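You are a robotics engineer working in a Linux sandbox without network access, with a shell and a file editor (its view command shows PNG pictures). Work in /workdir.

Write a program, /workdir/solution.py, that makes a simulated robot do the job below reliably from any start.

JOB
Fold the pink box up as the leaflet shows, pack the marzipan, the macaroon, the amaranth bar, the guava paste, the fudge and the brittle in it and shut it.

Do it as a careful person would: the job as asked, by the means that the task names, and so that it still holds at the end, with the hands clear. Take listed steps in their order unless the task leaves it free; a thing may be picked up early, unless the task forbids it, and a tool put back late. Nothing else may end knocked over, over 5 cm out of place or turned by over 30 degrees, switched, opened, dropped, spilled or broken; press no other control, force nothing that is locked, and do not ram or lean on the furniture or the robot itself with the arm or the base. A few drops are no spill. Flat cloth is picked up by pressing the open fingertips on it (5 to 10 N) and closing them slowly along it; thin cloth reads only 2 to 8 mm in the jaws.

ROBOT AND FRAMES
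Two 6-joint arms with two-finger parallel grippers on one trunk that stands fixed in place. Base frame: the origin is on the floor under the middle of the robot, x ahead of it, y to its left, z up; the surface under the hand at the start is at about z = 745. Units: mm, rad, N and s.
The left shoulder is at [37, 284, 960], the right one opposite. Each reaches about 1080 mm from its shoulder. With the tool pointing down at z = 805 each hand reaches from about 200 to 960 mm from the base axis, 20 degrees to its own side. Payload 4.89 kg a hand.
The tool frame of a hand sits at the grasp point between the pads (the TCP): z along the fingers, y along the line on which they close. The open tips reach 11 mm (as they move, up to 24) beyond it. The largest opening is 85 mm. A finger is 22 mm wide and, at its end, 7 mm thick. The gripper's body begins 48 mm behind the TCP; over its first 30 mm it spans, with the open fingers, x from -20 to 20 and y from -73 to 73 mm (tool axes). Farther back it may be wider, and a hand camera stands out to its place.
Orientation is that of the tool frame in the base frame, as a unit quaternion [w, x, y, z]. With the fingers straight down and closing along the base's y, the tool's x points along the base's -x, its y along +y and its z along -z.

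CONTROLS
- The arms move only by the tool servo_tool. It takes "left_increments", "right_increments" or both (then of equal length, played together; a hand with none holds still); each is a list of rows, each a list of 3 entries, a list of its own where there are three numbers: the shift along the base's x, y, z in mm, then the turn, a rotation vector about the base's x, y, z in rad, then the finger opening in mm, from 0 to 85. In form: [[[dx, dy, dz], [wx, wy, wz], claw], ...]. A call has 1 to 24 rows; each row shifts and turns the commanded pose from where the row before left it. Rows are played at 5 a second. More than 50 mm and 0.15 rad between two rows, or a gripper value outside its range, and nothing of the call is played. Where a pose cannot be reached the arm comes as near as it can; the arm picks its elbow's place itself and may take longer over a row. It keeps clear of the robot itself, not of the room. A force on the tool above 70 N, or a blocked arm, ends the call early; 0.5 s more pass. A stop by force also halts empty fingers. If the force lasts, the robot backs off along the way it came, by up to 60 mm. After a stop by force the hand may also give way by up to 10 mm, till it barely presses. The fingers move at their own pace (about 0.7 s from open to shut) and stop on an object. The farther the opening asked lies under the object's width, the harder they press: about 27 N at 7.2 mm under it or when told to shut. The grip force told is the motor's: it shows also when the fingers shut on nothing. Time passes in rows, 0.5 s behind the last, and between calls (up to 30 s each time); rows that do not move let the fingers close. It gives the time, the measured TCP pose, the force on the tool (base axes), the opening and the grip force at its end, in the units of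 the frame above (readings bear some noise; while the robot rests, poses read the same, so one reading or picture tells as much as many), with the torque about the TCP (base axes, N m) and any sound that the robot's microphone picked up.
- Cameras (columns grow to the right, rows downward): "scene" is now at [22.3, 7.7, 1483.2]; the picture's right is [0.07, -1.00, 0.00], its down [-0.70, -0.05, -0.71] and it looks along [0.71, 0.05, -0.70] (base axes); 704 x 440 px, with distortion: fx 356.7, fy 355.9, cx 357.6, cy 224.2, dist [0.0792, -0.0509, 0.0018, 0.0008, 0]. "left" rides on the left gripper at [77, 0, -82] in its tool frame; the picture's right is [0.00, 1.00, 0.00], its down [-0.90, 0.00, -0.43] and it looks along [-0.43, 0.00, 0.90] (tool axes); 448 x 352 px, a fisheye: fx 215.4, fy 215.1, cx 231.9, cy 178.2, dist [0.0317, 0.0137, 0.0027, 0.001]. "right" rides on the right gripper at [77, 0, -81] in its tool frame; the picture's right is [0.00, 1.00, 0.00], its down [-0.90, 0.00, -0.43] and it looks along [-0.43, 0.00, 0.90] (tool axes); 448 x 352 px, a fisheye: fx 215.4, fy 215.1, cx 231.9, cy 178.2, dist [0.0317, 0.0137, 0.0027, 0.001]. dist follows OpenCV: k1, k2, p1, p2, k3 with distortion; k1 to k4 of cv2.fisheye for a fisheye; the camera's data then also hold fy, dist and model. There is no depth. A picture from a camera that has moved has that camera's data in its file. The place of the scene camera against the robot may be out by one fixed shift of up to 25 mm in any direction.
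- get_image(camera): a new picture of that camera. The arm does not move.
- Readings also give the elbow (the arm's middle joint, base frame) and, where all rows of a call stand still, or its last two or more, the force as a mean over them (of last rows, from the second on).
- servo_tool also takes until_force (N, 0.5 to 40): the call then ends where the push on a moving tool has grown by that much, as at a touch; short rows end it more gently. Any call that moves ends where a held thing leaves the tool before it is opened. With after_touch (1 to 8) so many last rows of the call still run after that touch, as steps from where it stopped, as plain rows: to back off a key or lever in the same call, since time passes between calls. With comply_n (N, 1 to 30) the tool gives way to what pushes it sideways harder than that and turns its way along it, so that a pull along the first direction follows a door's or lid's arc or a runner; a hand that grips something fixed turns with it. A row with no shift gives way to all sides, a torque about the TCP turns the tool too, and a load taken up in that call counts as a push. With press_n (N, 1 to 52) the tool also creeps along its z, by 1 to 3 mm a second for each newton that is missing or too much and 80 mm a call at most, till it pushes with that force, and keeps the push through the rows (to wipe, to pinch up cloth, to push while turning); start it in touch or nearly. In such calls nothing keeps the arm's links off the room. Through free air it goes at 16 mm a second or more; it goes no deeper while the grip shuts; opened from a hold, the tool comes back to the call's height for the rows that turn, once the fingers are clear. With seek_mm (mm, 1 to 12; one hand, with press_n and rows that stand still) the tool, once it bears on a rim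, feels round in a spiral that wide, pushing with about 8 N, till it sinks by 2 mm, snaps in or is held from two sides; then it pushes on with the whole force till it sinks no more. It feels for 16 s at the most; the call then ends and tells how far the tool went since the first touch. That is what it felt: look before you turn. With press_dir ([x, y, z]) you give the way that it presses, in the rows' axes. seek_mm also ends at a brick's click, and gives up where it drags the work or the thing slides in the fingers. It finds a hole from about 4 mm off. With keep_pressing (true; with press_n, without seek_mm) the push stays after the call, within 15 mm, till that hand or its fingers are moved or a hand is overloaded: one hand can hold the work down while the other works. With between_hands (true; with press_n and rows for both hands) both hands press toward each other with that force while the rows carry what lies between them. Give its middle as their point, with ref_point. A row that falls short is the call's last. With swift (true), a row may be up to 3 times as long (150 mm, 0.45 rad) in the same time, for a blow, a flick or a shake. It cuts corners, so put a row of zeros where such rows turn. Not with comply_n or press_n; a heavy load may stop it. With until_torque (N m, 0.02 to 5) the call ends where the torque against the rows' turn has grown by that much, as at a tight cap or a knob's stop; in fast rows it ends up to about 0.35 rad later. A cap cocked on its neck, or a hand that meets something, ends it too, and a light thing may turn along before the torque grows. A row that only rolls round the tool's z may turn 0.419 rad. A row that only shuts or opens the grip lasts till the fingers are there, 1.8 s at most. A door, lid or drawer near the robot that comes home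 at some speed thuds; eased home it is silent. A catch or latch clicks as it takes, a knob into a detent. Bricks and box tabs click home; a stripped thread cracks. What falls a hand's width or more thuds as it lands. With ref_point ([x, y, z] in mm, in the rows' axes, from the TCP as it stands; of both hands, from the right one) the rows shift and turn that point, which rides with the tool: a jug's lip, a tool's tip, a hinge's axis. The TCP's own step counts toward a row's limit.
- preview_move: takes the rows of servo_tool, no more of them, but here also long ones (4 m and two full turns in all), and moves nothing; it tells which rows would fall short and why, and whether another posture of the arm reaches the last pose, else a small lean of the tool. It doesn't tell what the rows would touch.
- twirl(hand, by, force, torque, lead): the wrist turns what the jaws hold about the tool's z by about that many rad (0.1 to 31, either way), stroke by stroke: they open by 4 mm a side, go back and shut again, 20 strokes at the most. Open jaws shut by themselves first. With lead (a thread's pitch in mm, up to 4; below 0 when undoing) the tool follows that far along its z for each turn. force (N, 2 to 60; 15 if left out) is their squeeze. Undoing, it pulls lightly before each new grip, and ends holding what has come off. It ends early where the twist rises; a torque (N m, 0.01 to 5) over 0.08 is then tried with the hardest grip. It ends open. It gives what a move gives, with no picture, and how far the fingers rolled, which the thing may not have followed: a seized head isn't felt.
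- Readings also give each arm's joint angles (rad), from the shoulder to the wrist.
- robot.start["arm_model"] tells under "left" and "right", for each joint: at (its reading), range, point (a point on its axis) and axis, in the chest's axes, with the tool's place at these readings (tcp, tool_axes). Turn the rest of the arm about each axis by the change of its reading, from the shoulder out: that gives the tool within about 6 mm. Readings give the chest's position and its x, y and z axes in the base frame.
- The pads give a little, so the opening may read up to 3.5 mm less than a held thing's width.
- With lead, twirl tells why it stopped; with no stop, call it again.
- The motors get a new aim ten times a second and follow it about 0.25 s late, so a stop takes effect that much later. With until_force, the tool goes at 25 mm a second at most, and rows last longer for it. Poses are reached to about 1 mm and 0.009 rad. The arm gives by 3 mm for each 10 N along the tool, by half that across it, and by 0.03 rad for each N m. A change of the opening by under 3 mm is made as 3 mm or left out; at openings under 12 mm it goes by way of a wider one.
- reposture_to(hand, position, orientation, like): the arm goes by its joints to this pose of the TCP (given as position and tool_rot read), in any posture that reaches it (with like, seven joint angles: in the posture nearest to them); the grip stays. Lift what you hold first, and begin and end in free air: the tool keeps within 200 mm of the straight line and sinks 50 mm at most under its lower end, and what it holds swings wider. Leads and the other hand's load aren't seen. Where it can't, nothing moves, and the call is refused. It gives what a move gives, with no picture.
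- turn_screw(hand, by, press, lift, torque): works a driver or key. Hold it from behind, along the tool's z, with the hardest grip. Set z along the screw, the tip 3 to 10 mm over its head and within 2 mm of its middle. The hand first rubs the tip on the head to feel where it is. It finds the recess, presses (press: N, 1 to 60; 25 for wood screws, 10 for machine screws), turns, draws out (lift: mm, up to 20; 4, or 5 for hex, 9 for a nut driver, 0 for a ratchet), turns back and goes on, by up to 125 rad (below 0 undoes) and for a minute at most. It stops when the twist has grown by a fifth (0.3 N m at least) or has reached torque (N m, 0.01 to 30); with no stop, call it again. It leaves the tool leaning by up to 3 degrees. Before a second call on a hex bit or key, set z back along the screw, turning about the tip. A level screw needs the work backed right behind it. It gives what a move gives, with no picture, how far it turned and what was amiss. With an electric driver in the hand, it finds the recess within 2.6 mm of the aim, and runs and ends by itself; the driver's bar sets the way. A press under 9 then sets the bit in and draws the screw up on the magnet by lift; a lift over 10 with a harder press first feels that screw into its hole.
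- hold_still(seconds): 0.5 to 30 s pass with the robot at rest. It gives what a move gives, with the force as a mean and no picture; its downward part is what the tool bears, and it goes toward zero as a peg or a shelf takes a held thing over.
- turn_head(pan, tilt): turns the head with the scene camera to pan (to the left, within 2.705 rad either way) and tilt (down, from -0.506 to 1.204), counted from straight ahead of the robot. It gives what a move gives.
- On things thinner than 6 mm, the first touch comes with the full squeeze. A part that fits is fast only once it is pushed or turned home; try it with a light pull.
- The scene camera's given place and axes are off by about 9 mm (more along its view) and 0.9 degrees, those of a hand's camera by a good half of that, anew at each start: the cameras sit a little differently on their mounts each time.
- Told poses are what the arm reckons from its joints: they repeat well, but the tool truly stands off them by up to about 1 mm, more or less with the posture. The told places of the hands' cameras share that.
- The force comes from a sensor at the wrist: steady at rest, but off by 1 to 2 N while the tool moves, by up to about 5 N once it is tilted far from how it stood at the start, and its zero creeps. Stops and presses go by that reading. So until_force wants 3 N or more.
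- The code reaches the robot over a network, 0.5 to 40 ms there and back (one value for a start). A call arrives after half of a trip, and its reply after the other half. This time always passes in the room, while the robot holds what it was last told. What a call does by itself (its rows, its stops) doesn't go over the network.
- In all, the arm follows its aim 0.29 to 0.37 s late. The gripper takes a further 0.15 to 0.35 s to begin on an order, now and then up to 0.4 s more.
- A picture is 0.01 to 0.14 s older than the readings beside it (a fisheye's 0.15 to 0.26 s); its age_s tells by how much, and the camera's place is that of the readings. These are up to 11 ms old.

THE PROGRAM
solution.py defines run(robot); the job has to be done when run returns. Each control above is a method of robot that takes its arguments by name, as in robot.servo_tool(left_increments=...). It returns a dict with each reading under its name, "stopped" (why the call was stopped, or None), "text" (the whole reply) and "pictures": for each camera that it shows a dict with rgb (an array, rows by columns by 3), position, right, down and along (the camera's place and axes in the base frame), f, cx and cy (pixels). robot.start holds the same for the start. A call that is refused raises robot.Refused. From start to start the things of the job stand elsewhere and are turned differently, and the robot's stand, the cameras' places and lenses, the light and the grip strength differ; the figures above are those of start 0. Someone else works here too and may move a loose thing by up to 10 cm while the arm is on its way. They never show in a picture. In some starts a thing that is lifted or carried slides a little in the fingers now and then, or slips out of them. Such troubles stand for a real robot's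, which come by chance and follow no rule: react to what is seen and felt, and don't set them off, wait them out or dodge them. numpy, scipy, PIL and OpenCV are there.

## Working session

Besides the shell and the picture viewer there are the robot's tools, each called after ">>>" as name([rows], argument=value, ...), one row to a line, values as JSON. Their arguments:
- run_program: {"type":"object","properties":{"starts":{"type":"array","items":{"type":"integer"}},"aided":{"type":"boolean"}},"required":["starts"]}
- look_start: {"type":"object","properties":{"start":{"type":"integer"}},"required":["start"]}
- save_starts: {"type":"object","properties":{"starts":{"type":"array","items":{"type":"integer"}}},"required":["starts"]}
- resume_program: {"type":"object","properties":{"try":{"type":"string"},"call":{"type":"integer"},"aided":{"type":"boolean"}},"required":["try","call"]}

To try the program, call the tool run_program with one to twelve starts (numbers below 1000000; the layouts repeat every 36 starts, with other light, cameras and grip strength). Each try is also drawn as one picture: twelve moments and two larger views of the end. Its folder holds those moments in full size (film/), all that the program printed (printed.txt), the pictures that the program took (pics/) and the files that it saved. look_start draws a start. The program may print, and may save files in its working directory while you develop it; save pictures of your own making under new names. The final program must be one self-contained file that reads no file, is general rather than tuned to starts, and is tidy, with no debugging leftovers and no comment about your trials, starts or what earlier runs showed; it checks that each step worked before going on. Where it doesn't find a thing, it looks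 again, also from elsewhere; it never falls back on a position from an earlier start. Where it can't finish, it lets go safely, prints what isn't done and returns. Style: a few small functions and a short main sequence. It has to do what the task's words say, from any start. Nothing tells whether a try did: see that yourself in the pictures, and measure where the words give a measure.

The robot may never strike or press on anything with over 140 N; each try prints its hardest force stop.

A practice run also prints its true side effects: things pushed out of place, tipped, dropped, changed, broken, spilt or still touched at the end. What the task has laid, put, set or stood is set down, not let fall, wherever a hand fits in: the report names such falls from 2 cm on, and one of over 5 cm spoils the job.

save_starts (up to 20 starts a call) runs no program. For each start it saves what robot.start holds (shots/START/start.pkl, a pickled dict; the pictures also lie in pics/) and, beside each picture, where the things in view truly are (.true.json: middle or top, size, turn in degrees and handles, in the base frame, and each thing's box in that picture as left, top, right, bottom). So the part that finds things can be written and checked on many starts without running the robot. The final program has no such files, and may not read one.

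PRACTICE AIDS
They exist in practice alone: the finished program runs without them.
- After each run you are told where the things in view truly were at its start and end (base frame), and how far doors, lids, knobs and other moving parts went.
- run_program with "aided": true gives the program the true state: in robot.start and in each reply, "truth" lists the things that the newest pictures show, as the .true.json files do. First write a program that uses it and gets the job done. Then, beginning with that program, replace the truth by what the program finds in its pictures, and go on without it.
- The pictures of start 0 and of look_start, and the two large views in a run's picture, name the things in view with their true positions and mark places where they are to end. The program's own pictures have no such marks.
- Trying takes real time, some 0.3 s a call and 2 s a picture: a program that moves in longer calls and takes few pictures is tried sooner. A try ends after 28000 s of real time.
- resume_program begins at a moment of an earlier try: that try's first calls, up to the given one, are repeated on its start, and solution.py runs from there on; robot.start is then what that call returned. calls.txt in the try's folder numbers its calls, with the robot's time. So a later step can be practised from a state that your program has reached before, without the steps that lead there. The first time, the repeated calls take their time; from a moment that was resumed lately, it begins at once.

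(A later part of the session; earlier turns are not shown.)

```bash
cd /workdir && cat src/b_see.py && cat src/b_sweets.py
```

```text
# ---------------------------------------------------------------- seeing

def around(outline, spacing=9):
    """Points all along a closed outline."""
    corners = np.array(outline, float)
    return np.vstack([np.linspace(a, b, 1 + int(np.linalg.norm(b - a) / spacing), endpoint=False)
                      for a, b in zip(corners, np.roll(corners, -1, 0))])


def blank_panels():
    """Each panel's parent, a point on its crease, the way it extends and its outline, all when flat."""
    def strip(parent, start, end, wide, narrow):
        return parent, (0, start), EY * np.sign(end), [(-wide, start), (wide, start), (narrow, end), (-narrow, end)]

    panels = {"floor": strip(None, -96.6, 96.6, 91.5, 91.5),
              "front": strip("floor", -96.6, -146.8, 92, 92), "top": strip("front", -146.8, -153.4, 89, 89),
              "inner": strip("top", -153.4, -200, 88, 85), "back": strip("floor", 96.6, 146.7, 89.5, 89.5),
              "lid": strip("back", 146.7, 329.7, 87.1, 87.1), ("flap", 0): strip("lid", 329.7, 369.3, 82, 69)}
    for side in (-1, 1):
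        wall = [(91.5, -93.2), (139.3, -93.2), (139.3, 93.2), (91.5, 93.2)]
        wing = [(87.1, 153), (95, 156), (106, 165), (117, 180), (127.3, 198), (127.3, 304), (87.1, 319)]
        panels["side", side] = "floor", (side * 91.5, 0), side * EX, vec(side, 1) * wall
        panels["flap", side] = "lid", (side * 87.1, 0), side * EX, vec(side, 1) * wing
        panels["tab", side] = "inner", (0, -200), -EY, vec(side, 1) * [(34, -200), (67, -200), (66, -203), (35, -203)]
        for end in (-1, 1):
            ear = [(93, 93.2), (138.5, 93.2), (137.8, 130 - end), (129.5, 150 - end), (93, 150 - end)]
            panels["ear", side, end] = ("side", side), (0, end * 93.2), end * EY, vec(side, end) * ear
    return {name: (parent, vec(*crease, 1.5), np.cross(way, UP), around(outline))
            for name, (parent, crease, way, outline) in panels.items()}


PANELS = blank_panels()


def box_outlines(place, folds):
    """The outlines of both faces of every panel of the box, folded so far, in the base frame."""
    frames, outlines = {None: (rz(place[2]), vec(place[0], place[1], TABLE_Z))}, {}
    for name, (parent, crease, axis, flat) in PANELS.items():
        turn, origin = frames[parent]
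        folded = turn @ cv2.Rodrigues(axis * np.radians(folds.get(name, 0)))[0]
        frames[name] = folded, origin + (turn - folded) @ crease
        outlines[name] = [np.c_[flat, np.full(len(flat), z)] @ folded.T + frames[name][1] for z in (0, 3)]
    return outlines


def sample(image, pixels):
    flat = pixels.reshape(-1, pixels.shape[-2], 2).astype(np.float32)
    return cv2.remap(image, flat, None, cv2.INTER_LINEAR).reshape(pixels.shape[:-1] + image.shape[2:])


def grid(xs, ys, z):
    return np.stack(np.broadcast_arrays(xs[:, None], ys[None, :], float(z)), -1)


class View:
    """A hand camera's picture. Its colours are logarithms against the table's wood: red over green,
    blue over green, and green. The mount is the camera's error in place and turn."""

    def __init__(self, picture, mount, edge):
        self.picture, self.mount = picture, mount
        self.position, self.axes = vec(*picture["position"]), np.array([picture[k] for k in ("right", "down", "along")])
        red, green, blue = cv2.split(np.log(cv2.GaussianBlur(np.float32(picture["rgb"]), (0, 0), 0.7) + 8))
        colour = np.dstack([red - green, blue - green, green])
        table = sample(colour, self.project(grid(np.arange(20, 380, 8) + edge, np.arange(-350, 600, 8), TABLE_Z)))
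        table = table[table[..., 2] > 4.2]
        if len(table) < 50:
            table = colour.reshape(-1, 3)
        self.colour = colour - np.median(table[table[:, 1] <= np.percentile(table[:, 1], 35)], 0)
        reddish, _, light = cv2.split(self.colour)
        hidden = np.uint8((light < -0.55) & (reddish < 0.1) | (light < -1.7))       # fingers, and the lens's rim
        self.clear = np.float32(cv2.dilate(hidden, np.ones((3, 3))) == 0)

    def project(self, points, change=0):
        mount, lens = self.mount + change, self.picture
        x, y, z = np.moveaxis(((points - self.position) @ self.axes.T - mount[:3]) @ cv2.Rodrigues(np.radians(mount[3:]))[0], -1, 0)
        radius = np.hypot(x, y) + 1e-9
        angle = np.arctan2(radius, z)
        scale = angle * np.polyval([*lens["dist"][::-1], 1], np.minimum(angle, 1.6) ** 2) / radius
        return np.stack([lens["f"] * x * scale + lens["cx"], lens["fy"] * y * scale + lens["cy"]], -1)

    def silhouette(self, outlines):
        """The box's mask, which of its outlines' points lie on the mask's rim, and the rim's normals there."""
        faces = [self.project(face) for pair in outlines.values() for face in pair]
        mask = np.zeros(np.multiply(self.clear.shape, 2), np.uint8)
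        for face in faces + [(a + b) / 2 for a, b in zip(faces[::2], faces[1::2])]:
            cv2.fillPoly(mask, [np.int32(face * 16 + 4)], 1, shift=3)
        pixels = np.vstack(faces)
        normals = np.vstack([np.roll(face, 1, 0) - np.roll(face, -1, 0) for face in faces]) @ [[0, 1], [-1, 0]]
        normals /= np.linalg.norm(normals, axis=1, keepdims=True) + 1e-9
        covered = sample(mask, 2 * (pixels[:, None] + normals[:, None] * vec(-5, -1, 1, 5)[:, None]) + 0.5).astype(int)
        way = covered @ [1, 1, -1, -1] / 2
        rim = (np.abs(way) == 1) & (sample(self.clear, pixels[:, None] + normals[:, None] * vec(-3, 0, 3)[:, None]).min(1) > 0.9)
        return mask[::2, ::2], rim, (normals * way[:, None])[rim]

    def pinkness(self):
        """From -1 to 1: what could be card, before it is known how the card looks in this picture."""
        reddish, bluish, light = cv2.split(self.colour)
        return np.clip(np.minimum((bluish - 0.14) / 0.08, (light - 1.3 * reddish + 1.15) / 0.2), -1, 1) * self.clear

    def likeness(self, core, hull):
        """From -1 to 1: whether a pixel's colour is commoner within the core or next to the hull."""
        cells = np.clip((self.colour - (-0.5, -0.5, -1.8)) / (0.06, 0.05, 0.12), 0, 23).astype(int) @ [576, 24, 1]
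        inside = cv2.erode(core, np.ones((5, 5))) * self.clear
        beside = (cv2.dilate(hull, np.ones((41, 41))) - cv2.dilate(hull, np.ones((5, 5)))) * self.clear
        within, without = (gaussian_filter(np.bincount(cells.ravel(), part.ravel(), 24 ** 3).reshape(24, 24, 24), 0.8).ravel()
                           / (part.sum() + 1) + 1e-5 for part in (inside, beside))
        return np.float32((within - without) / (within + without))[cells] * self.clear


def stacked(outlines):
    return np.vstack([face for pair in outlines.values() for face in pair])


def search_box(views, place, folds, reach, turns):
    """The place, up to so far from the given one, where the box's rim best parts pink from the rest."""
    steps = np.arange(-reach, reach + 1, 12)
    shifts, best = grid(steps, steps, 0).reshape(-1, 1, 3), (-np.inf, place)
    pinks = [cv2.GaussianBlur(view.pinkness(), (0, 0), 3) for view in views]
    for turn in np.arange(-turns, turns + 1, 6):
        outlines, score = box_outlines(place + (0, 0, turn), folds), np.zeros(len(shifts))
        for view, pink in zip(views, pinks):
            _, rim, normals = view.silhouette(outlines)
            if rim.sum() > 20:
                pixels, out = view.project(stacked(outlines)[rim][::4] + shifts), 7 * normals[::4]
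                score += (sample(pink, pixels - out) - sample(pink, pixels + out)).sum(1)
        best = max(best, (score.max(), place + shifts[score.argmax(), 0] + (0, 0, turn)), key=lambda pair: pair[0])
    return best[1]


def fit_box(views, start, folds, spread, mounts=()):
    """Fits the box's place, and the given mounts, to the rims in the views.
    Returns the place and the share of the rims that was found where it belongs."""
    place, spread = start, vec(spread, spread, spread / 3, *[4, 4, 4, 0.5, 0.5, 0.5] * len(mounts))
    for reach in (16, 12, 8, 5, 4, 4):
        outlines, slopes, misses = box_outlines(place, folds), [], []
        points, moved = stacked(outlines), [stacked(box_outlines(place + 0.1 * unit, folds)) for unit in np.eye(3)]
        for view in views:
            mask, rim, normals = view.silhouette(outlines)
            if rim.sum() < 10:
                continue
            pixels, offsets = view.project(points[rim]), np.arange(-reach - 3, reach + 4)
            across = sample(view.likeness(mask, mask), pixels[:, None] + normals[:, None] * offsets[:, None])
            at = 3 + np.cumsum(across, 1)[:, 3:-3].argmax(1)
            near = np.take_along_axis(across, at[:, None] + np.arange(-2, 4), 1)
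            sharp = near[:, :2].mean(1) - near[:, -2:].mean(1) > 0.7
            misses.append(np.where(sharp, offsets[at] + 0.5 + near[:, 1:5].sum(1) / 2, 99))
            others = [view.project(other[rim]) for other in moved] + [
                view.project(points[rim], 0.1 * unit * (mount is view.mount)) for mount in mounts for unit in np.eye(6)]
            slopes.append(np.array([((other - pixels) * normals).sum(1) / 0.1 for other in others]).T)
        if not misses:
            return start, 0
        slopes, misses, step = np.vstack(slopes), np.concatenate(misses), np.zeros(len(spread))
        for _ in range(4):
            weighted = slopes.T * (misses < 99) / (1 + ((misses - slopes @ step) / (reach / 4)) ** 2) ** 2 / 4
            drift = np.concatenate([place - start, *mounts])
            step = np.linalg.solve(weighted @ slopes + np.diag(spread ** -2.0), weighted @ misses - drift / spread ** 2)
        place = place + step[:3]
        for mount, change in zip(mounts, step[3:].reshape(-1, 6)):
            mount += change
    return place, (np.abs(misses) < 1.5).sum() / max(len(misses), 80)


def evidence(views, place, before, after):
    """From -1 to 1: whether the views show the box with the folds before or with those after."""
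    votes = area = 0
    for view in views:
        old, new = (view.silhouette(box_outlines(place, folds))[0] for folds in (before, after))
        change = cv2.morphologyEx(old ^ new, cv2.MORPH_OPEN, np.ones((4, 4))) * (2.0 * new - 1) * view.clear
        votes, area = votes + (view.likeness(old & new, old | new) * change).sum(), area + np.abs(change).sum()
    return votes / (area + 100), area


# name: length, width and height of the rim that is seen from above; red and blue against green
SWEETS = {
    "marzipan": (41, 41, 16, -0.16, 0.15),
    "macaroon": (42, 42, 11, 0.13, -0.42),
    "amaranth bar": (48, 32, 16, -0.05, 0.0),
    "guava paste": (40, 30, 18, 0.75, 0.26),
    "fudge": (50, 27, 18, 0.31, 0.56),
    "brittle": (48, 30, 15, 0.12, -0.24),
}
GLARE = vec(-0.2, 0.32)
GROUNDS = {0: vec(0, 0), 9: vec(-0.16, 0.25)}       # heights and colours of the table and the board
SPOTS = np.arange(-34, 35, 2)[:, None] + 1j * np.arange(-34, 35, 2)


def rim_kernel(length, width, yaw):
    """Rewards edges on a sweet's rim and not within it. Directions are squared complex numbers."""
    spot = SPOTS * np.exp(-1j * np.radians(yaw))
    along, across = np.abs(spot.real) - length / 2, np.abs(spot.imag) - width / 2
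    if length == width:
        off, normal = np.abs(spot) - width / 2, np.exp(2j * np.angle(spot))
    else:
        off, normal = np.maximum(along, across), np.sign(along - across)
    rim, within = np.exp(-(off / 1.5) ** 2), np.abs(off + 9) < 4.5
    return np.conj(normal * np.exp(2j * np.radians(yaw))) * (rim / rim.sum() - 0.7 * within / within.sum())


def top_view(views, points):
    """The edges that the views agree on at these points, and the colours there."""
    edges, tints, seen = 0, 0, 0
    for view in views:
        pixels = view.project(points)
        colour, clear = sample(view.colour, pixels), cv2.erode(np.float32(sample(view.clear, pixels) > 0.9), np.ones((3, 3)))
        edge = (cv2.Sobel(colour, -1, 0, 1) + 1j * cv2.Sobel(colour, -1, 1, 0)) ** 2 @ [2, 2, 1]
        edges, tints, seen = edges + clear * edge / (np.abs(edge) + 0.06), tints + clear[..., None] * colour[..., :2], seen + clear
    return edges / np.maximum(seen, 1), np.where(seen[..., None] > 0, tints / np.maximum(seen, 1)[..., None], -0.5)


def find_sweets(views, names, middle, reach, allowed):
    """Matches the sweets' rims, colours and ground as seen from above, the clearest sweet first.
    Returns (score, middle of the foot, yaw) for each name."""
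    steps, scores = np.arange(-reach, reach + 1, 2), {}
    ground, ring = grid(middle[0] + steps, middle[1] + steps, 0), np.float32(np.abs(np.abs(SPOTS) - 32) < 2)
    for foot, below in GROUNDS.items():
        for name in names:
            length, width, height, *tint = SWEETS[name]
            edges, tints = top_view(views, ground + UP * (TABLE_Z + foot + height))
            backing = cv2.filter2D(np.exp(-((tints - below) ** 2).sum(-1) / 0.03), -1, ring / ring.sum())
            stray, whiter = cv2.blur(tints, (9, 9)) - tint, GLARE - tint
            glare = np.clip(stray @ whiter / (whiter @ whiter + 0.02), 0, 1)
            likely = 0.3 * backing - 0.2 * glare ** 2 - ((stray - glare[..., None] * whiter) ** 2).sum(-1) / 0.1
            for yaw in range(0, 180 if length > width else 1, 10):
                scores[name, foot, yaw] = fftconvolve(edges, rim_kernel(length, width, yaw), "same").real + likely
    found, free = {}, allowed(ground)
    while scores:
        name, foot, yaw = best = max(scores, key=lambda key: np.where(free, scores[key], -9).max())
        at = np.unravel_index(np.where(free, scores[best], -9).argmax(), free.shape)
        found[name] = scores[best][at], ground[at] + UP * foot, yaw
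        free = free & (np.linalg.norm(ground - ground[at], axis=-1) > 32)
        scores = {key: score for key, score in scores.items() if key[0] != name}
    return found
```

```bash
cd /workdir && cat src/c_job.py
```

```text
# ---------------------------------------------------------------- placing the blank

FINGERS_ACROSS = rz(-90) @ DOWN         # closing along X, camera toward the lid
FRONT_HINGE, BACK_HINGE = vec(0, -96.6, 0), vec(0, 96.6, 1.5)


def leaning(hand, point):
    """A closed hand's orientation, leaning toward its shoulder as far as reaching the point takes."""
    away = point[:2] - SHOULDER[hand]
    lean = np.degrees(np.arcsin(np.clip((np.linalg.norm(away) - 870) / 266, 0, 0.75)))
    return rz(heading(away)) @ ry(-lean) @ rz(70 if hand == RIGHT else 0) @ DOWN


def work_place(eyes, inset, yaw, room, least_y):
    """A place for the box at the table's edge, with room between its front and the board."""
    x, clutter = eyes.edge + inset, eyes.clutter()
    near = clutter[np.abs(clutter[:, 0] - x) < 150]
    return vec(x, max([least_y, *(near[:, 1] + room)]), yaw)


def drag(arms, start, shift, slip):
    """Slides the flat blank with a closed fingertip of each hand; they lose a part of the way."""
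    newtons, gap, step = [(10, 0, 20), (4, 0, 10), (25, 0, 10), (7, 30, 10), (10, 0, 4), (10, 0, 45)][VAR % 6]  #dev
    ahead = vec(np.clip(-slip * shift[0] / 2, -50, 50), 0, 0)
    spots = {LEFT: vec(0, 200, 0) + ahead, RIGHT: vec(0, -160, 0) + ahead}

    def point(hand, place, z):
        return vec(place[0], place[1], z) + rz(place[2]) @ spots[hand]

    arms.set_frame((0, 0, 0))
    turn = {hand: leaning(hand, point(hand, start, 0)) for hand in HANDS}
    arms.move({hand: [(point(hand, start, z), turn[hand], gap) for z in (100, 12)] + [STAY] for hand in HANDS})
    arms.move({hand: [(point(hand, start, 1.5), None), STAY, STAY] for hand in HANDS}, step=6)
    depth = {hand: np.clip(1.5 + (arms.force(hand)[2] - newtons) / 2.6, -8, 6) for hand in HANDS}
    path = np.linspace(start, start + shift, 5)
    arms.move({hand: [(point(hand, place, depth[hand]), None) for place in path] + [STAY] for hand in HANDS}, step=step)
    show(arms, 'dragged')  #dev
    arms.move({hand: [(point(hand, path[-1], z), None) for z in (12, 120)] for hand in HANDS})


def place_blank(arms, eyes):
    arms.move({LEFT: [(vec(740, 250, 250), ry(12) @ DOWN, 85)], RIGHT: [(vec(740, -130, 250), ry(12) @ DOWN, 85)]})
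    place, gain, weight = eyes.box('survey'), 1.0, vec(1, 1, 10)
    goal = work_place(eyes, 104, -15, 255, 190)
    say('goal', goal)  #dev
    for _ in range(7):
        miss = goal - place
        if np.all(np.abs(miss) < (5, 12, 3)):
            break
        if miss[0] < -40:
            miss[1] = max(miss[1], 0)
        shift = miss * gain
        drag(arms, place, shift, 1 - 1 / gain)
        moved = eyes.box('drag', HANDS) - place
        say('   cmd', shift.round(), 'moved', moved, 'ratio', (moved * weight @ shift / (shift * weight @ shift)).round(2))  #dev
        place, gain = place + moved, np.clip(0.92 * (shift * weight @ shift) / max(1, moved * weight @ shift), 1, 1.9)
    for roll, x, y, z in ((0, 40, 140, 200), (70, 10, 160, 190), (-90, -20, 120, 170)):
        arms.move({LEFT: [(vec(x, y + 10, z), rz(roll) @ DOWN, 85)], RIGHT: [(vec(x, -y - 10, z), rx(12) @ rz(-roll) @ DOWN, 85)]})
        eyes.box('calib', HANDS)


# ---------------------------------------------------------------- sides and ears

def hold_floor(arms, hand, y, turn, newtons=32):
    """Pins the box to the table with a closed fingertip on its floor."""
    corner = tip(0, edge=11 * np.sign(-turn[2, 0]))
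    arms.go(hand, (vec(0, y, 95), turn, 0, corner), (vec(0, y, 12), turn, 0, corner), (vec(0, y, 3), turn, 0, corner))
    arms.bear_down(hand, newtons)
    show(arms, 'hold', hand)  #dev


def peel_far_side(arms, hinge):
    """Lifts the far side off the table by the friction of a pad pushed against its edge."""
    turn, pad, width = ry(5) @ FINGERS_ACROSS, tip(60, 1), 47.8
    start = hinge + EX * (width + 7) - UP * 0.7
    pushed = start - EX * 9
    arms.go(LEFT, *[(point, turn, 60, pad) for point in (start + UP * 70, start + UP * 6, start)], STAY, STAY,
            (start - EX * 5, turn, 60, pad), (pushed, turn, 60, pad))
    arms.press(LEFT, 16, -EX, rows=6)
    show(arms, 'edge ' + str(arms.where(LEFT, pad).round(1)), LEFT)  #dev
    arms.go(LEFT, *[(pushed - EX * width + (width - a / 48) * vec(cos(a), 0, sin(a)), turn, 60, pad)
                    for a in np.linspace(8, 48, 6)], step=10)
    show(arms, 'peeled', LEFT)  #dev
    arms.shift(LEFT, vec(22, 0, 3))
    arms.settle(LEFT)


def fold_side(arms, side):
    """Folds a side up and well over, so that it springs back to upright."""
    hinge, out = vec(side * 91.5, 10, 0), side * EX

    def on_face(a, radius):
        return hinge + UP * 1.5 + radius * (out * cos(a) + UP * sin(a)) + 1.5 * (out * sin(a) - UP * cos(a))

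    def under_edge(a, tilt):
        turn = ry(side * tilt) @ FINGERS_ACROSS
        return on_face(a, 47.8) + turn[:, 2] * 14 - out * 1.0, turn, 60, tip(60, side)

    def over(a):
        gap = np.interp(a, [88, 120], [60, 30])
        return on_face(a, 39), ry(side * 5) @ FINGERS_ACROSS, gap, tip(gap, side)

    if side > 0:
        peel_far_side(arms, hinge)
        rise = [under_edge(a, 5) for a in np.arange(20, 84, 9)]
    else:                               # this side overhangs the table's edge
        rise = [under_edge(a, np.interp(a, [0, 83], [55, 5])) for a in np.arange(-7, 84, 9)]
    first, rest = rise[0][0], rise[0][1:]
    outside = first + out * (12 if side > 0 else 32)
    arms.go(LEFT, (outside + UP * (25 if side > 0 else 70), *rest), (outside, *rest), *rise,
            *[over(a) for a in np.linspace(88, 146, 8)], STAY, STAY)
    show(arms, 'over', LEFT)  #dev
    arms.wait(4)
    arms.go(LEFT, *[over(a) for a in (130, 113, 96, 80)],
            *[(hinge + out * 22 + UP * z, over(0)[1], 60, tip(60, side)) for z in (40, 75)])


def fold_ear(arms, hand, side, end, turn):
    """Sweeps an ear inward with one finger, then pinches it flat against its side."""
    inner = -1 if turn[0, 1] * side > 0 else 1
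    pivot = vec(side * 93.5, end * 93.2, 18)

    def sweep(a):
        along, normal = vec(-side * sin(a), end * cos(a), 0), vec(side * cos(a), end * sin(a), 0)
        clear = 1.5 + 11 * abs(normal @ turn[:, 0]) + 3.5 * abs(normal @ turn[:, 1])
        gap = np.interp(a, [0, 80], [16, 55])
        return pivot + along * 40 + normal * clear, turn, gap, tip(gap, inner) + EY * inner * 3.5

    def pinch(gap, lift=0):
        return vec(side * 91.5, end * 67.2, 18 + lift), turn, gap, tip(gap, -inner)

    first = sweep(-20)
    arms.go(hand, (first[0] + UP * 55, *first[1:]), first, *[sweep(a) for a in np.linspace(-7, 125, 10)],
            *[pinch(gap) for gap in (40, 30, 22, 17)], STAY, STAY)
    show(arms, 'ear over', hand)  #dev
    arms.go(hand, pinch(25), pinch(25), pinch(25, 56))


def fold_sides_and_ears(arms, eyes):
    hold_floor(arms, RIGHT, -55, rx(35) @ rz(90) @ DOWN, 35)
    arms.go(LEFT, (vec(-50, 40, 130), FINGERS_ACROSS, 85))
    eyes.box('held', HANDS)
    for side in (-1, 1):
        fold_side(arms, side)
        arms.go(LEFT, (vec(side * 50, 40, 130), FINGERS_ACROSS, 85))
        eyes.box('side', HANDS)
    for side in (1, -1):
        fold_ear(arms, LEFT, side, 1, FINGERS_ACROSS)
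    arms.go(LEFT, (vec(0, 70, 140), FINGERS_ACROSS, 85))
    eyes.box('back ears', HANDS)
    arms.lift_off(RIGHT, 100)
    turn = rx(27) @ rz(90) @ DOWN
    arms.go(RIGHT, (vec(0, -110, 130), turn, 85))
    hold_floor(arms, LEFT, 45, rx(-25) @ FINGERS_ACROSS, 30)
    eyes.box('swapped', HANDS)
    for side in (1, -1):
        fold_ear(arms, RIGHT, side, -1, turn)
    arms.go(RIGHT, (vec(0, -110, 130), turn, 85))
    eyes.box('front ears', HANDS)


# ---------------------------------------------------------------- the double front wall

def front_pose(y, z, tilt, gap, x=0):
    """The right hand's outer pad, so far inward from the front hinge and so high."""
    return FRONT_HINGE + vec(x, y, z), rx(tilt) @ ry(-15) @ DOWN, gap, tip(gap, -1, 8)


def grip_near_side(arms):
    point, turn = vec(-91.5, 35, 16), rx(-15) @ FINGERS_ACROSS
    arms.go(LEFT, (point + UP * 70, turn, 40), (point, turn, 40))
    arms.go(LEFT, (point, turn, 0))
    show(arms, 'side grip', LEFT)  #dev


def raise_front(arms):
    """Tips the box to get a finger under the front strip, and stands the strip up."""
    arms.go(RIGHT, front_pose(-116, 110, 33, 60), front_pose(-116, 40, 33, 60))
    arms.shift(LEFT, UP * 33, step=15)
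    show(arms, 'box lifted')  #dev
    arms.go(RIGHT, front_pose(-116, 3, 33, 60), STAY, STAY, front_pose(-92, 3, 33, 60), front_pose(-92, 6, 33, 60))
    arms.shift(LEFT, -UP * 33, step=15)
    arms.bear_down(LEFT, 18)
    show(arms, 'box down')  #dev

    def arc(a):
        radius = np.interp(a, [0, 50, 100], [92, 86, 80])
        return front_pose(-radius * cos(a), radius * sin(a), np.interp(a, [30, 90], [33, 10]), 60)

    arms.go(RIGHT, *[arc(a) for a in range(10, 91, 8)])
    show(arms, 'front up', RIGHT)  #dev
    arms.go(RIGHT, *[arc(a) for a in (75, 60, 45)], *[front_pose(y, z, 0, 60) for y, z in ((-100, 60), (-110, 70), (-110, 125))])


def roll_front(arms):
    """Breaks the two top creases in turn by rolling the strip over the ears with the closed fingers."""
    def over_top(a):
        clear = 1.5 + 4 * abs(cos(a + 35))
        return 24 * sin(a) - clear * cos(a), 51.7 + 24 * cos(a) + clear * sin(a), 35

    def way(*points):
        return [front_pose(*point, 0, -30) for point in points]

    arms.go(RIGHT, *way((-112, 125, 20), (-100, 40, 35), *[(-76 * cos(a) - 5, 76 * sin(a), 35) for a in range(40, 91, 10)],
                        *[over_top(a) for a in range(15, 91, 15)]), STAY, STAY)
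    show(arms, 'rolled', RIGHT)  #dev
    arms.wait(2)
    arms.go(RIGHT, *way((38, 53, 0)), step=6)
    arms.go(RIGHT, *way((38, 20, 0)), STAY, STAY, step=6)
    show(arms, 'pushed', RIGHT)  #dev
    arms.wait(1)
    arms.go(RIGHT, *way((38, 55, 0), (20, 125, 0)), step=20)
    arms.go(RIGHT, wall_pose(-85, 110, 30, 85))


def wall_pose(y, z, tilt, gap):
    return front_pose(y, z, tilt, gap, -50)


def double_front(arms):
    """Folds the inner wall down between the fingers."""
    def fold(a):
        z = np.interp(a, [40, 90], [36, 14])
        reach = vec(1 + 6.6 * min(1, a / 90) + 38 * sin(a) - 1.5 * cos(a), 51.7 + 38 * cos(a) + 1.5 * sin(a) - z)
        return wall_pose(-1, z, heading(reach), np.linalg.norm(reach))

    arms.go(RIGHT, *[wall_pose(*p) for p in ((-85, 85, 30, 85), (-56, 26, 30, 85), (-25, 26, 30, 85), (-10, 32, 30, 85),
                                             (-1, 36, 30, 85), (-1, 36, 60, 85), (-1, 36, 60, 70))], STAY, STAY)
    show(arms, 'wall up', RIGHT)  #dev
    arms.go(RIGHT, *[fold(a) for a in (40, 55, 70, 80, 90)], STAY, *[fold(a) for a in (100, 110, 120, 130, 140, 148)], STAY, STAY)
    show(arms, 'fold 148', RIGHT)  #dev
    arms.go(RIGHT, *[wall_pose(-1.5, *p) for p in ((18, 4, 26), (20, 0, 22), (21, 0, 18), (22, 0, 14))], *[STAY] * 3,
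            wall_pose(-1.5, 22, 0, 10.5), *[STAY] * 3)
    show(arms, 'gap 10.5', RIGHT)  #dev


def lock_front(arms):
    """Presses on the wall's top while the right hand shuts it, till the tabs click into the floor."""
    top, turn = vec(55, -90, 54), rx(-38) @ FINGERS_ACROSS
    arms.go(LEFT, (None, None, 40), *[STAY] * 3)
    arms.lift_off(LEFT, 80)
    arms.go(LEFT, (vec(20, 30, 100), turn, 0), (top + vec(0, 40, 40), turn, 0), (top + UP * 16, turn, 0), STAY, (top + UP * 4, turn, 0))
    for newtons in (30, 42, 52):
        arms.press(LEFT, newtons, rows=5, keep_pressing=True)
        show(arms, 'pressed')  #dev
        if arms.clicks >= 2:
            break
        arms.go(RIGHT, wall_pose(3.3, 22, 0, 0), *[STAY] * 4)
        show(arms, 'clamped')  #dev
        if arms.clicks >= 2:
            break
        arms.go(RIGHT, wall_pose(3.3, 14, 0, 0), STAY, step=3)
        show(arms, 'slid')  #dev
        arms.go(RIGHT, wall_pose(3.3, 20, 0, 0), wall_pose(-3, 20, 0, 14), *[STAY] * 4, wall_pose(-3, 22, 0, 14))
        show(arms, 'opened')  #dev
    arms.lift_off(LEFT, 35)
    arms.go(LEFT, (vec(30, 40, 130), rx(-25) @ FINGERS_ACROSS, 85))


def fold_front(arms, eyes):
    arms.lift_off(LEFT, 80)
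    grip_near_side(arms)
    arms.go(RIGHT, (vec(0, -160, 130), rx(22) @ DOWN, 60))
    raise_front(arms)
    eyes.box('front raised', HANDS)
    roll_front(arms)
    eyes.box('front rolled', HANDS)
    double_front(arms)
    lock_front(arms)
    arms.go(RIGHT, wall_pose(-17, 22, 0, 40), *[STAY] * 3, wall_pose(-17, 130, 0, 40), wall_pose(-20, 130, 0, 85))
    eyes.box('front locked', HANDS)


def turn_box(arms, eyes):
    """Carries the box by its front wall to where the lid hangs over the table's edge."""
    goal = work_place(eyes, 112, np.interp(eyes.edge, [580, 680], [20, 31]), 165, 170)
    say('goal', goal)  #dev
    arms.move({RIGHT: [front_pose(-17, 90, 0, 40), front_pose(-17, 20, 0, 40)], LEFT: [(vec(-150, 150, 170), ry(-20) @ FINGERS_ACROSS, 85)]})
    arms.go(RIGHT, front_pose(3.3, 20, 0, 0), STAY, STAY)
    arms.go(RIGHT, front_pose(3.3, 28, 0, 0))
    arms.set_frame(goal)
    arms.go(RIGHT, front_pose(3.3, 28, 0, 0), front_pose(3.3, 20, 0, 0), STAY, step=20, turn=0.07)
    show(arms, 'carried', RIGHT)  #dev
    arms.go(RIGHT, front_pose(-12, 20, 0, 30), *[STAY] * 3, front_pose(-12, 110, 0, 30))
    eyes.box('turned', HANDS)


# ---------------------------------------------------------------- back wall, wings and flap

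def lid_frame(angle):
    """The lid's hinge, its direction and its inner normal when it stands at this angle."""
    wall = min(angle, 90)
    return BACK_HINGE + 50.1 * vec(0, cos(wall), sin(wall)), vec(0, cos(angle), sin(angle)), vec(0, -sin(angle), cos(angle))


def raise_back(arms):
    """Stands the back wall up by lifting the lid where it overhangs the table."""
    turn = ry(-52) @ FINGERS_ACROSS

    def arc(a):
        return vec(np.interp(a, [0, 90], [-108, -100]), 96.6 + 103 * cos(a), 103 * sin(a)), turn, 0

    arms.go(LEFT, (vec(-145, 200, 70), ry(-25) @ FINGERS_ACROSS, 0), (vec(-142, 200, -22), turn, 0), *[arc(a) for a in range(-14, 92, 7)], STAY, STAY)
    show(arms, 'lid up', LEFT)  #dev
    arms.wait(3)
    arms.go(LEFT, *[arc(a) for a in range(84, 25, -9)], (vec(-140, 195, 35), turn, 0),
            (vec(-165, 215, 140), ry(-15) @ FINGERS_ACROSS, 0))


def flap_frame(part, angle, swing, slant):
    """For a wing (part +-1) or the flap (0): the tool's orientation, the crease, outward, inner normal."""
    hinge, along, normal = lid_frame(angle)
    if part:
        out, axis, crease = part * EX, along, hinge + part * EX * 87.1 + along * 150
    else:
        out, axis, crease = along, -EX, hinge + along * 183
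    across = cos(swing) * out - sin(swing) * normal
    z = -(axis * cos(slant) + across * sin(slant))
    x = -part * (across * cos(slant) - axis * sin(slant)) if part else -EX
    return np.c_[x, np.cross(z, x), z], crease, out, normal


def twist_flap(arms, part, rest):
    """Pinches a wing or the flap and breaks its crease by turning the hand about it."""
    top = 100 if part else 110
    back = 0.585 * (top - 15)           # where the card springs back to

    def pose(a, gap, angle, lift=0):
        turn, crease, out, normal = flap_frame(part, angle, -a, np.interp(a, [0, 100], [10, 32]) if part else 90)
        point = crease + (25 if part else 18) * (cos(a) * out + sin(a) * normal) - turn[:, 2] * lift
        return point - (5 * lid_frame(angle)[1] if part else 0), turn, gap, vec(0, 0, 24)

    dip = 0 if part else 20
    arms.go(LEFT, pose(0, 80, rest - 3, 125), pose(0, 80, rest - 3))
    arms.go(LEFT, pose(0, 80, rest), pose(0, 2, rest))
    show(arms, 'pinch', LEFT)  #dev
    arms.go(LEFT, *[pose(a, 2, rest - dip * a / top) for a in np.linspace(8, top, top // 8)], STAY, STAY)
    show(arms, 'twisted', LEFT)  #dev
    arms.go(LEFT, *[pose(a, 8, rest + np.interp(a, [back, top], [6, -dip])) for a in np.linspace(top - 8, back, 6)],
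            pose(back, 40, rest + 3), pose(back, 40, rest + 3, 100 if part else 60))


def squeeze_flap(arms, part, top):
    """Stands the lid up with one finger and presses a wing or the flap flat on it with the other."""
    def pose(a, angle, wider=0, lift=0, aside=0):
        swing = 90 - a / 2
        turn, crease, out, normal = flap_frame(part, angle, swing, np.clip(angle - 15, 0, 30) if part else 90)
        if not part:
            turn = rx(max(0, swing - angle + 22)) @ turn
        finger = 1 if turn[:, 1] @ (sin(swing) * out + cos(swing) * normal) < 0 else -1
        gap = min(85, 60 * cos(a / 2) + 3 * sin(a / 2) + wider)
        point = crease + out * (aside - 30) - 1.5 * normal + lift * (lid_frame(angle)[1] if part else -turn[:, 2])
        return point, turn, gap, tip(gap, finger, 11 * part)

    if part:
        approach = [pose(50, 40, 30, 120, 60), pose(50, 22, 30, 60, 70), pose(50, 20, 30, 0, 45)]
    else:
        approach = [(vec(0, 400, 290), rx(-50) @ DOWN, 85), pose(50, 42, 30, 140), pose(50, 26, 30, 120)]
    arms.go(LEFT, *approach, *[pose(50, angle, 30) for angle in np.linspace(20 if part else 26, 92, 10)])
    show(arms, 'caught', LEFT)  #dev
    arms.go(LEFT, pose(50, 92, 12), *[pose(a, 92) for a in np.linspace(50, top, 12)], *[STAY] * 4)
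    show(arms, 'squeezed', LEFT)  #dev
    arms.wait(1 if part else 4)
    aside = 40 if part else 0
    arms.go(LEFT, *[pose(a, 92) for a in np.linspace(top - 10, 90, 5)], *[pose(90, angle, 15) for angle in np.linspace(85, 34, 7)],
            pose(90, 34, 35, 100, aside), pose(90, 50, 35, 140, aside))


def fold_lid(arms, eyes):
    hold_floor(arms, RIGHT, -20, ry(-15) @ rx(20) @ DOWN)
    eyes.box('held', HANDS)
    raise_back(arms)
    eyes.box('back')
    for part, top in ((-1, 168), (1, 168), (0, (174, 180)[START % 2])):
        twist_flap(arms, part, eyes.lid())
        eyes.box('twisted')
        squeeze_flap(arms, part, top)
        eyes.box('squeezed')
    arms.lift_off(RIGHT, 130)


# ---------------------------------------------------------------- packing and shutting

# name: length, width, height, X in the box, Y where it comes down, Y where it is left, tilt of the hand
SWEETS = {
    "marzipan": (43, 43, 17, 37, -27, -27, 0),
    "macaroon": (43, 43, 20, -35, -27, -27, 0),
    "amaranth bar": (50, 34, 18, 37, 38, 3, 6),
    "guava paste": (42, 32, 19, -35, 38, 3, 6),
    "fudge": (52, 28, 19, 37, 58, 58, 12),
    "brittle": (50, 32, 17, -35, 58, 58, 12),
}
PACK_LEAN = 24


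def grasp_turn(point, yaw, is_round):
    """The hand's orientation for a sweet: closing across it, and leaning enough to reach it."""
    away = point[:2] - SHOULDER[RIGHT]
    off = 0 if is_round else wrap(yaw - heading(away), 180)
    short = np.linalg.norm(away) - 905
    for lean, tilt in ((PACK_LEAN, 0), (28, 0), (28, 6), (31, 6), (31, 12), (32, 18)):
        turn = rz(heading(away) + off) @ rx(-np.sign(off) * tilt) @ ry(-lean) @ DOWN
        if 266 * turn[:2, 2] @ away / np.linalg.norm(away) >= short:
            break
    return turn


def pack(arms, eyes, name, box):
    length, width, height, x, entry, y, tilt = SWEETS[name]
    spot = tip(width) + vec(0, 0, 0)
    arms.set_frame((0, 0, 0))
    point, yaw = eyes.sweet(name)
    point = point - UP * arms.origin[2]
    turn = grasp_turn(point, yaw, length == width)
    arms.go(RIGHT, (point + UP * 110 - turn[:, 2] * 20, turn, 85, spot))
    snap(arms, 'over ' + name, (RIGHT,))  #dev
    point, yaw = eyes.sweet(name)
    point = point - UP * arms.origin[2]
    turn = grasp_turn(point, yaw, length == width)
    low = 2.5 + 11 * abs(turn[2, 0]) + width / 2 * abs(turn[2, 1])
    arms.go(RIGHT, *[(point + UP * z, turn, width + 22, spot) for z in (60, 35, low)], STAY)
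    arms.go(RIGHT, (None, None, width - 4))
    say('   grip', name, arms.last['right_finger_gap'], arms.last['right_finger_force'])  #dev
    arms.go(RIGHT, (point + UP * 30, turn, None, spot), (point + UP * 110, turn, None, spot))
    arms.set_frame(box)
    lean = np.degrees(np.arcsin(abs(turn[2, 0])))
    turn = rx(tilt) @ ry(-PACK_LEAN) @ DOWN
    low = 3 + low + length / 2 * sin(abs(lean - PACK_LEAN)) + width / 2 * sin(tilt)
    arms.go(RIGHT, (vec(x, entry, 110), turn, None, spot))
    arms.go(RIGHT, (vec(x, entry, 45), turn, None, spot))
    arms.go(RIGHT, *[(vec(x, *p), turn, None, spot) for p in ((entry, low + 3), (y, low + 3), (y, low))], STAY, step=12)
    show(arms, 'down ' + name, RIGHT)  #dev
    arms.go(RIGHT, (None, None, width + 7), STAY, STAY, STAY)
    arms.go(RIGHT, (vec(x, y, 45), turn, None, spot), (vec(0, -20, 120), rx(8) @ ry(-PACK_LEAN) @ DOWN, None, spot), (None, None, 85), step=25)
    box = eyes.box('packed ' + name, (RIGHT,))
    say('   at', name, (arms.axes.T @ (vec(*TRUTH[name]['centre']) - arms.origin)).round(), TRUTH[name]['yaw'], TRUTH[name]['tilt'])  #dev
    return box


def shut(arms, eyes, tuck=True):
    """Swings the lid shut with one closed hand while the other stops the box and tucks the flap in."""
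    def behind_lid(angle, clear=0):
        hinge, along, normal = lid_frame(angle)
        clear += np.interp(angle, [28, 55], [12, 5])
        return hinge + along * 150 - normal * clear, rx(np.interp(angle, [28, 90, 165], [-68, -55, -25])) @ DOWN, 0

    stop, poke = rx(30) @ ry(-25) @ DOWN, rx(55) @ ry(-15) @ DOWN
    arms.go(RIGHT, (vec(-20, -135, 110), stop, 0), (vec(-20, -125, 25), stop, 0), (vec(-20, -104, 25), stop, 0))
    arms.go(LEFT, (vec(0, 400, 220), behind_lid(28)[1], 0), (vec(0, 380, 90), behind_lid(28)[1], 0),
            *[behind_lid(a) for a in np.linspace(28, 90, 8)], *[behind_lid(a) for a in range(100, 161, 10)], behind_lid(164), STAY)
    snap(arms, 'shut 164', HANDS); show(arms, 'shut 164')  #dev
    arms.go(RIGHT, (vec(-20, -125, 30), stop, 0), (vec(-20, -125, 69), poke, 0))
    if tuck:
        arms.go(RIGHT, (vec(-20, -82, 69), poke, 0), STAY, step=12)
        snap(arms, 'tucked', HANDS); show(arms, 'tucked')  #dev
        arms.move({LEFT: [behind_lid(167), behind_lid(170), STAY], RIGHT: [(vec(-20, -82, 66), poke, 0), (vec(-20, -86, 63), poke, 0), STAY]}, step=5)
        snap(arms, 'shut 170', HANDS); show(arms, 'shut 170')  #dev
        arms.go(RIGHT, (vec(-20, -125, 69), poke, 0))
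        show(arms, 'out')  #dev
    for a in (175, 180):
        arms.go(LEFT, behind_lid(a), STAY, until_force=20)
        show(arms, 'shut %d' % a)  #dev
    arms.go(LEFT, behind_lid(180, -6), STAY, until_force=15)
    snap(arms, 'pressed', HANDS); show(arms, 'pressed')  #dev
    arms.go(LEFT, behind_lid(180, -25), STAY, until_force=12)
    show(arms, 'pressed more')  #dev
    arms.wait(3)
    arms.go(LEFT, behind_lid(180, 20), step=4)
    show(arms, 'eased')  #dev
    arms.go(LEFT, behind_lid(180, 110), step=10)
    arms.go(RIGHT, (vec(-30, -140, 130), ry(-20) @ rx(15) @ DOWN, 85))
    eyes.box('shut')
    arms.wait(10)
    eyes.box('later', HANDS)


def pack_all(arms, eyes):
    box = eyes.box('open', HANDS)
    arms.set_frame((0, 0, 0))
    middle = vec(*eyes.clutter().mean(0), 170); arms.go(RIGHT, (middle, grasp_turn(middle, 0, True), 85))
    snap(arms, 'board', (RIGHT,))  #dev
    for name in SWEETS:
        box = pack(arms, eyes, name, box)


def run(robot):
    try:
        arms = Arms(robot)
        eyes = Eyes(arms)
        t = robot.start['t']
        if t == 0:
            place_blank(arms, eyes)
            fold_sides_and_ears(arms, eyes)
            fold_front(arms, eyes)
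            turn_box(arms, eyes)
            return
        eyes.box('resumed')
        if t < 230:
            for part, top in ((-1, 156), (1, 156), (0, 163)):
                twist_flap(arms, part, 35)
                squeeze_flap(arms, part, top)
                eyes.box('squeezed', HANDS)
        else:
            squeeze_flap(arms, 0, 148)
            eyes.box('squeezed', HANDS)
        arms.lift_off(RIGHT, 130)
        pack_all(arms, eyes)
        shut(arms, eyes, t > 230)
    except Exception as e:
        import traceback; say(traceback.format_exc()); print('FAILED', str(e)[:80])
```

```bash
cd /workdir && cat src/b_see_aided.py && cat src/z_dev.py && cat fk.py && cat fake.py
```

```text
# ---------------------------------------------------------------- aided stand-in for the eyes
def project(p,X):
    X=np.asarray(X,float); sh=X.shape[:-1]
    c=(X.reshape(-1,3)-np.array(p['position']))@np.array([p['right'],p['down'],p['along']]).T; d=p['dist']
    r=np.hypot(c[:,0],c[:,1])+1e-9; th=np.arctan2(r,c[:,2]); t2=th*th
    td=th*(1+t2*(d[0]+t2*(d[1]+t2*(d[2]+t2*d[3]))))
    return np.c_[p['f']*c[:,0]/r*td+p['cx'],p['fy']*c[:,1]/r*td+p['cy']].reshape(*sh,2)
def edge1(p):
    x=np.arange(440,800,2.); y=np.arange(-250,450,6.)
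    uv=project(p,np.stack(np.broadcast_arrays(x[:,None],y[None,:],745.),-1)).astype(np.float32); h,w=p['rgb'].shape[:2]
    ok=(uv[...,0]>1)&(uv[...,0]<w-2)&(uv[...,1]>1)&(uv[...,1]<h-2)
    g=np.log(cv2.remap(np.asarray(p['rgb']),uv[...,0],uv[...,1],cv2.INTER_LINEAR)[...,1]+12.)
    k=3; d=np.zeros_like(g); d[k:-k]=(g[2*k:]-g[:-2*k])*(ok[2*k:]&ok[:-2*k])
    return x[(np.tanh(d/0.5).sum(1)/np.maximum(ok.sum(1),40)).argmax()]
class Eyes:
    def __init__(s,arms):
        s.arms=arms; absorb(arms.robot.start); P=arms.robot.start.get('pictures',{})
        s.edge=np.mean([edge1(P[h]) for h in HANDS]) if 'left' in P and arms.last['t']==0 else 580; say('edge',s.edge,'VAR',VAR)
    def box(s,tag,cams=('left','right','scene')):
        snap(s.arms,tag,cams); t=TRUTH['pink box']; place=vec(t['centre'][0],t['centre'][1],t['yaw']); s.arms.set_frame(place); show(s.arms,'LOOK '+tag); return place
    def lid(s):
        return TRUTH['pink box back wall']['now']+TRUTH['pink box lid']['now'] if 'pink box lid' in TRUTH and TRUTH['pink box back wall']['now']>20 else 44
    def sweet(s,name):
        t=TRUTH[name]; return vec(t['centre'][0],t['centre'][1],t['foot_top_z'][0]),t['yaw']
    def clutter(s):
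        G=np.array([(-78,36),(-78,-36),(0,36),(0,-36),(78,36),(78,-36)],float); N=list(SWEETS)
        k=[i for i,n in enumerate(N) if n in TRUTH]; P=np.array([TRUTH[N[i]]['centre'][:2] for i in k]); A=G[k]
        a=np.degrees(np.angle(((P-P.mean(0))@[1,1j]*np.conj((A-A.mean(0))@[1,1j])).sum())); R=rz(a)[:2,:2]; c=P.mean(0)-R@A.mean(0)
        return c+np.array([(u,v) for u in np.linspace(-115,115,12) for v in np.linspace(-75,75,8)])@R.T


# ---------------------------------------------------------------- dev only
import os, pickle, json
_log=open('log.txt','w'); _dat=open('data.pkl','wb')
START=int((re.findall(r'start(\d+)',os.getcwd()) or [0])[-1]); VAR=START//36
TRUTH={}; _now=[[]]
def say(*a): _log.write(' '.join(map(str,a))+'\n'); _log.flush()
def absorb(reply):
    _now[0]=reply.get('truth',[])
    for t in _now[0]: TRUTH[t['name']]=dict(t,t=reply.get('t'))
def trace(arms,reply):
    absorb(reply)
    extra=[l for l in reply['text'].split('\n') if l and not l.startswith(('t:','left','right','chest','head','stopped'))]
    if extra: say('   NOTE',str(extra)[:300])
    if reply['stopped']: say('   STOPPED',reply['stopped'][:90])
def angles():
    o=''
    for t in _now[0]:
        if t['name']=='pink box': o+=f"box {t['centre'][0]:.0f} {t['centre'][1]:.0f} y{t['yaw']:.0f} "+(f"z{t['centre'][2]:.0f} t{t['tilt']} " if t['tilt'] else '')
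    for t in sorted(_now[0],key=lambda t:t['name']):
        if 'now' in t and abs(t['now'])>1.5: o+=f"{''.join(w[0] for w in t['name'].split()[2:]) if t['name']!='pink box lid' else 'lid'}={t['now']:.0f} "
    return o
def show(arms,tag,h=None):
    o=tag
    for k in HANDS:
        if h in (None,k): o+=f" |{k[0]} {np.round(arms.where(k,tip(arms.gap(k)))).astype(int).tolist()} F{np.round(arms.force(k)).astype(int).tolist()} g{arms.gap(k):.0f}".replace(', ',' ')
    say(f"[{arms.last['t']}]",o,angles())
def snap(arms,tag,cams=('left','right','scene')):
    pics={}
    for c in cams:
        r=arms.robot.get_image(camera=c); absorb(r); p=dict(r['pictures'][c]); p['truth']=r.get('truth',[])
        p['rgb']=cv2.imencode('.png',np.asarray(p['rgb'])[...,::-1].copy())[1]; pics[c]=p
    pickle.dump(dict(tag=tag,pics=pics,last={k:v for k,v in arms.last.items() if k not in('pictures','truth')},truth=dict(TRUTH),origin=arms.origin,axes=arms.axes),_dat); _dat.flush()
"""fk.py layouts... : run solution.py on the kinematic stand-in"""
import sys,os,builtins,copy,numpy as np
from fake import *
from multiprocessing import Pool
def one(s):
    src=open('/workdir/solution.py').read(); d=f'/tmp/f{s}/start{s}'; os.makedirs(d,exist_ok=True); os.chdir(d); G={}; exec(src,G); out=[]; tag=['']
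    G['show']=lambda a,t,h=None:tag.__setitem__(0,t.split('[')[0]); G['snap']=lambda *a:None
    f=Fake(s,None,lambda *a:out.append(f'{s} after "{tag[0]}" '+' '.join(map(str,a)).strip())); f.truth=copy.deepcopy(f.truth); f.start=f.read()
    wp=G['work_place']
    def wp2(*a):
        g=wp(*a); f.goal=g; return g
    G['work_place']=wp2; sf=G['Arms'].set_frame
    def sf2(self,place,z=None):
        sf(self,place,z)
        if place is getattr(f,'goal',None):
            t=[t for t in f.truth if t['name']=='pink box'][0]; t['centre']=[place[0],place[1],746]; t['yaw']=place[2]; G['TRUTH']['pink box']=t
    G['Arms'].set_frame=sf2
    dr=G['drag']
    def dr2(arms,start,shift,*a):
        dr(arms,start,shift,*a); place=start+shift
        t=[t for t in f.truth if t['name']=='pink box'][0]; t['centre']=[place[0],place[1],746]; t['yaw']=place[2]; G['TRUTH']['pink box']=t
    G['drag']=dr2; G['print']=lambda *a:out.append(f'{s} '+' '.join(map(str,a)))
    try: G['run'](f)
    except Exception as e: out.append(f'{s} EXC {e!r}')
    return out,f.t,f.n
if __name__=='__main__':
    L=[int(a) for a in sys.argv[1:]] or range(36)
    for s,(out,t,n) in zip(L,Pool(2).map(one,L)):
        [print(o) for o in out[:3]]
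"""offline stand-in: kinematics only"""
import numpy as np, pickle, json, copy, sys
from scipy.spatial.transform import Rotation as Rot
def rod(a,t):
    K=np.array([[0,-a[2],a[1]],[a[2],0,-a[0]],[-a[1],a[0],0]]); return np.eye(3)+np.sin(t)*K+(1-np.cos(t))*K@K
class Arm:
    def __init__(s,m,chest):
        k=[0,1,3,4,5,6]; s.q0=np.array(m['at'])[k]; s.rng=np.array(m['range'])[k]; s.P=np.array(m['point'])[k]+chest
        s.A=np.array(m['axis'])[k]; s.A/=np.linalg.norm(s.A,axis=1)[:,None]; s.tcp=np.array(m['tcp'])+chest; s.R=Rot.from_matrix(np.array(m['tool_axes']).T).as_matrix(); s.q=s.q0.copy()
    def fk(s,q):
        R=np.eye(3); t=np.zeros(3); P=[];A=[]
        for p,a,d in zip(s.P,s.A,q-s.q0):
            P.append(R@p+t); A.append(R@a); M=rod(a,d); t=t+R@(p-M@p); R=R@M
        return R@s.tcp+t,R@s.R,np.array(P),np.array(A)
    def ik(s,p,R):
        q=s.q.copy()
        for i in range(40):
            p1,R1,P,A=s.fk(q); e=np.r_[(p-p1)/300,Rot.from_matrix(R@R1.T).as_rotvec()]
            if np.abs(e).max()<2e-4: break
            J=np.r_[np.cross(A,p1-P).T/300,A.T]; d=np.linalg.solve(J.T@J+1e-3*np.eye(6),J.T@e); q=np.clip(q+d/max(1,np.abs(d).max()/0.3),*s.rng.T)
        dq=np.abs(q-s.q).max(); s.q=q; return np.linalg.norm(e[:3])*300,np.linalg.norm(e[3:]),dq
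    def balls(s,g):
        p,R,P,A=s.fk(s.q); L=[]
        for y in (-1,1):
            L+=[(p+R@[0,y*(g/2+5),z],12) for z in (12,-5)]+[(p+R@[0,y*(g*0.42+26),-38],15),(p+R@[0,y*(50+g*0.08),-68],16)]
        L+=[(p+R@[0,0,z],r) for z,r in ((-65,25),(-100,42),(-140,45),(-180,45))]+[(p+R@[80,y,-93],22) for y in (-8,8)]+[(p+R@[-38,0,-95],22)]
        w=p-R[:,2]*242
        L+=[(w,52),((w+P[4])/2,52),(P[4],52),(P[3],55)]+[(P[3]+(P[2]-P[3])*k,48) for k in (.25,.5,.75,1)]
        return np.array([l[0] for l in L]),np.array([l[1] for l in L])
NAMES='tip pad link knuckle tip pad link knuckle palm body body2 body3 cam cam block w3 w23 w2 w1 fore fore fore elbow'.split()
class Refused(Exception): pass
class Fake:
    Refused=Refused
    def __init__(s,start=0,box=None,say=print):
        s.st=pickle.load(open(f'/workdir/shots/{start}/start.pkl','rb')); s.say=say; s.n=0; s.t=0
        s.arm={h:Arm(s.st['arm_model'][h],np.array([0,0,960.])) for h in ('left','right')}
        s.cmd={h:s.arm[h].fk(s.arm[h].q)[:2] for h in s.arm}; s.g={h:85. for h in s.arm}
        s.truth=[t for t in json.load(open(f'/workdir/shots/{start}/pics/000_scene.true.json'))['things']]
        if box: s.truth[0]=dict(s.truth[0],centre=[box[0],box[1],746],yaw=box[2])
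        s.start=s.read()
    def read(s):
        r=dict(s.st,t=round(s.t,1),stopped=None,text='',truth=s.truth)
        for h,a in s.arm.items():
            p,R=a.fk(a.q)[:2]; x,y,z,w=Rot.from_matrix(R).as_quat()
            r.update({h+'_position':p.tolist(),h+'_tool_rot':[w,x,y,z],h+'_finger_gap':s.g[h],h+'_force':[0,0,0],h+'_joint angles':np.insert(a.q,2,0).tolist()})
        return r
    def servo_tool(s,left_increments=None,right_increments=None,**kw):
        s.n+=1; rows={h:r for h,r in (('left',left_increments),('right',right_increments)) if r}; n=len(next(iter(rows.values()))); bad=[]; gap=1e9; low=1e9; mdq=0; ext=0
        assert n<=24
        for i in range(n):
            for h,r in rows.items():
                d,w,g=r[i]; assert np.linalg.norm(d)<=50.01 and np.linalg.norm(w)<=0.1501 and 0<=g<=85,(r[i])
                p,R=s.cmd[h]; s.cmd[h]=(p+d,Rot.from_rotvec(w).as_matrix()@R); s.g[h]=g
                e,a,dq=s.arm[h].ik(*s.cmd[h]); mdq=max(mdq,dq)
                if e>1 or a>0.01: bad.append((h[0],i,round(e),float(round(a,2)),s.arm[h].q.round(1).tolist()))
            (A,ra),(B,rb)=[s.arm[h].balls(s.g[h]) for h in s.arm]
            D=np.linalg.norm(A[:,None]-B[None],axis=2)-ra[:,None]-rb[None]
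            if D.min()<gap: gap=D.min(); who=[NAMES[k] for k in np.unravel_index(D.argmin(),D.shape)]
            for h in rows:
                C,rc=s.arm[h].balls(s.g[h]); z=C[:,2]-rc-745; z[[0,1,4,5]]=999; ext=max(ext,(C[:,0]+rc).max())
                if z.min()<low: low=z.min(); lowest=NAMES[z.argmin()]
        s.t+=n*0.2+0.5
        elbow=min(s.arm[h].q[2] for h in rows)
        if bad or gap<15 or low<-30 or mdq>0.8 or elbow<0.3 or ext>1030: s.say(f'   FAKE call {s.n} {list(rows)} gap {gap:.0f} {who} low {low:.0f} {lowest} dq {mdq:.2f} elbow {elbow:.2f} xmax {ext:.0f}',len(bad),bad[:1],max(bad,key=lambda b:b[2]+300*b[3])[:4] if bad else '')
        return s.read()
    def hold_still(s,seconds): s.t+=seconds; return s.read()
    def get_image(s,camera): return dict(pictures=s.st['pictures'],truth=s.truth)
if __name__=='__main__':
    import os,builtins; src=open('/workdir/solution.py').read(); os.chdir('/tmp'); G={}; exec(src,G)
    G['print']=lambda *a:None
    G['Bot'].show=lambda s,tag='',h=None:builtins.print(tag.split('[')[0],end='; ')
    f=Fake(0,[float(x) for x in sys.argv[1:4]] or None,lambda *a:builtins.print('\n',*a)); G['run'](f); builtins.print('\ntime',f.t)
```

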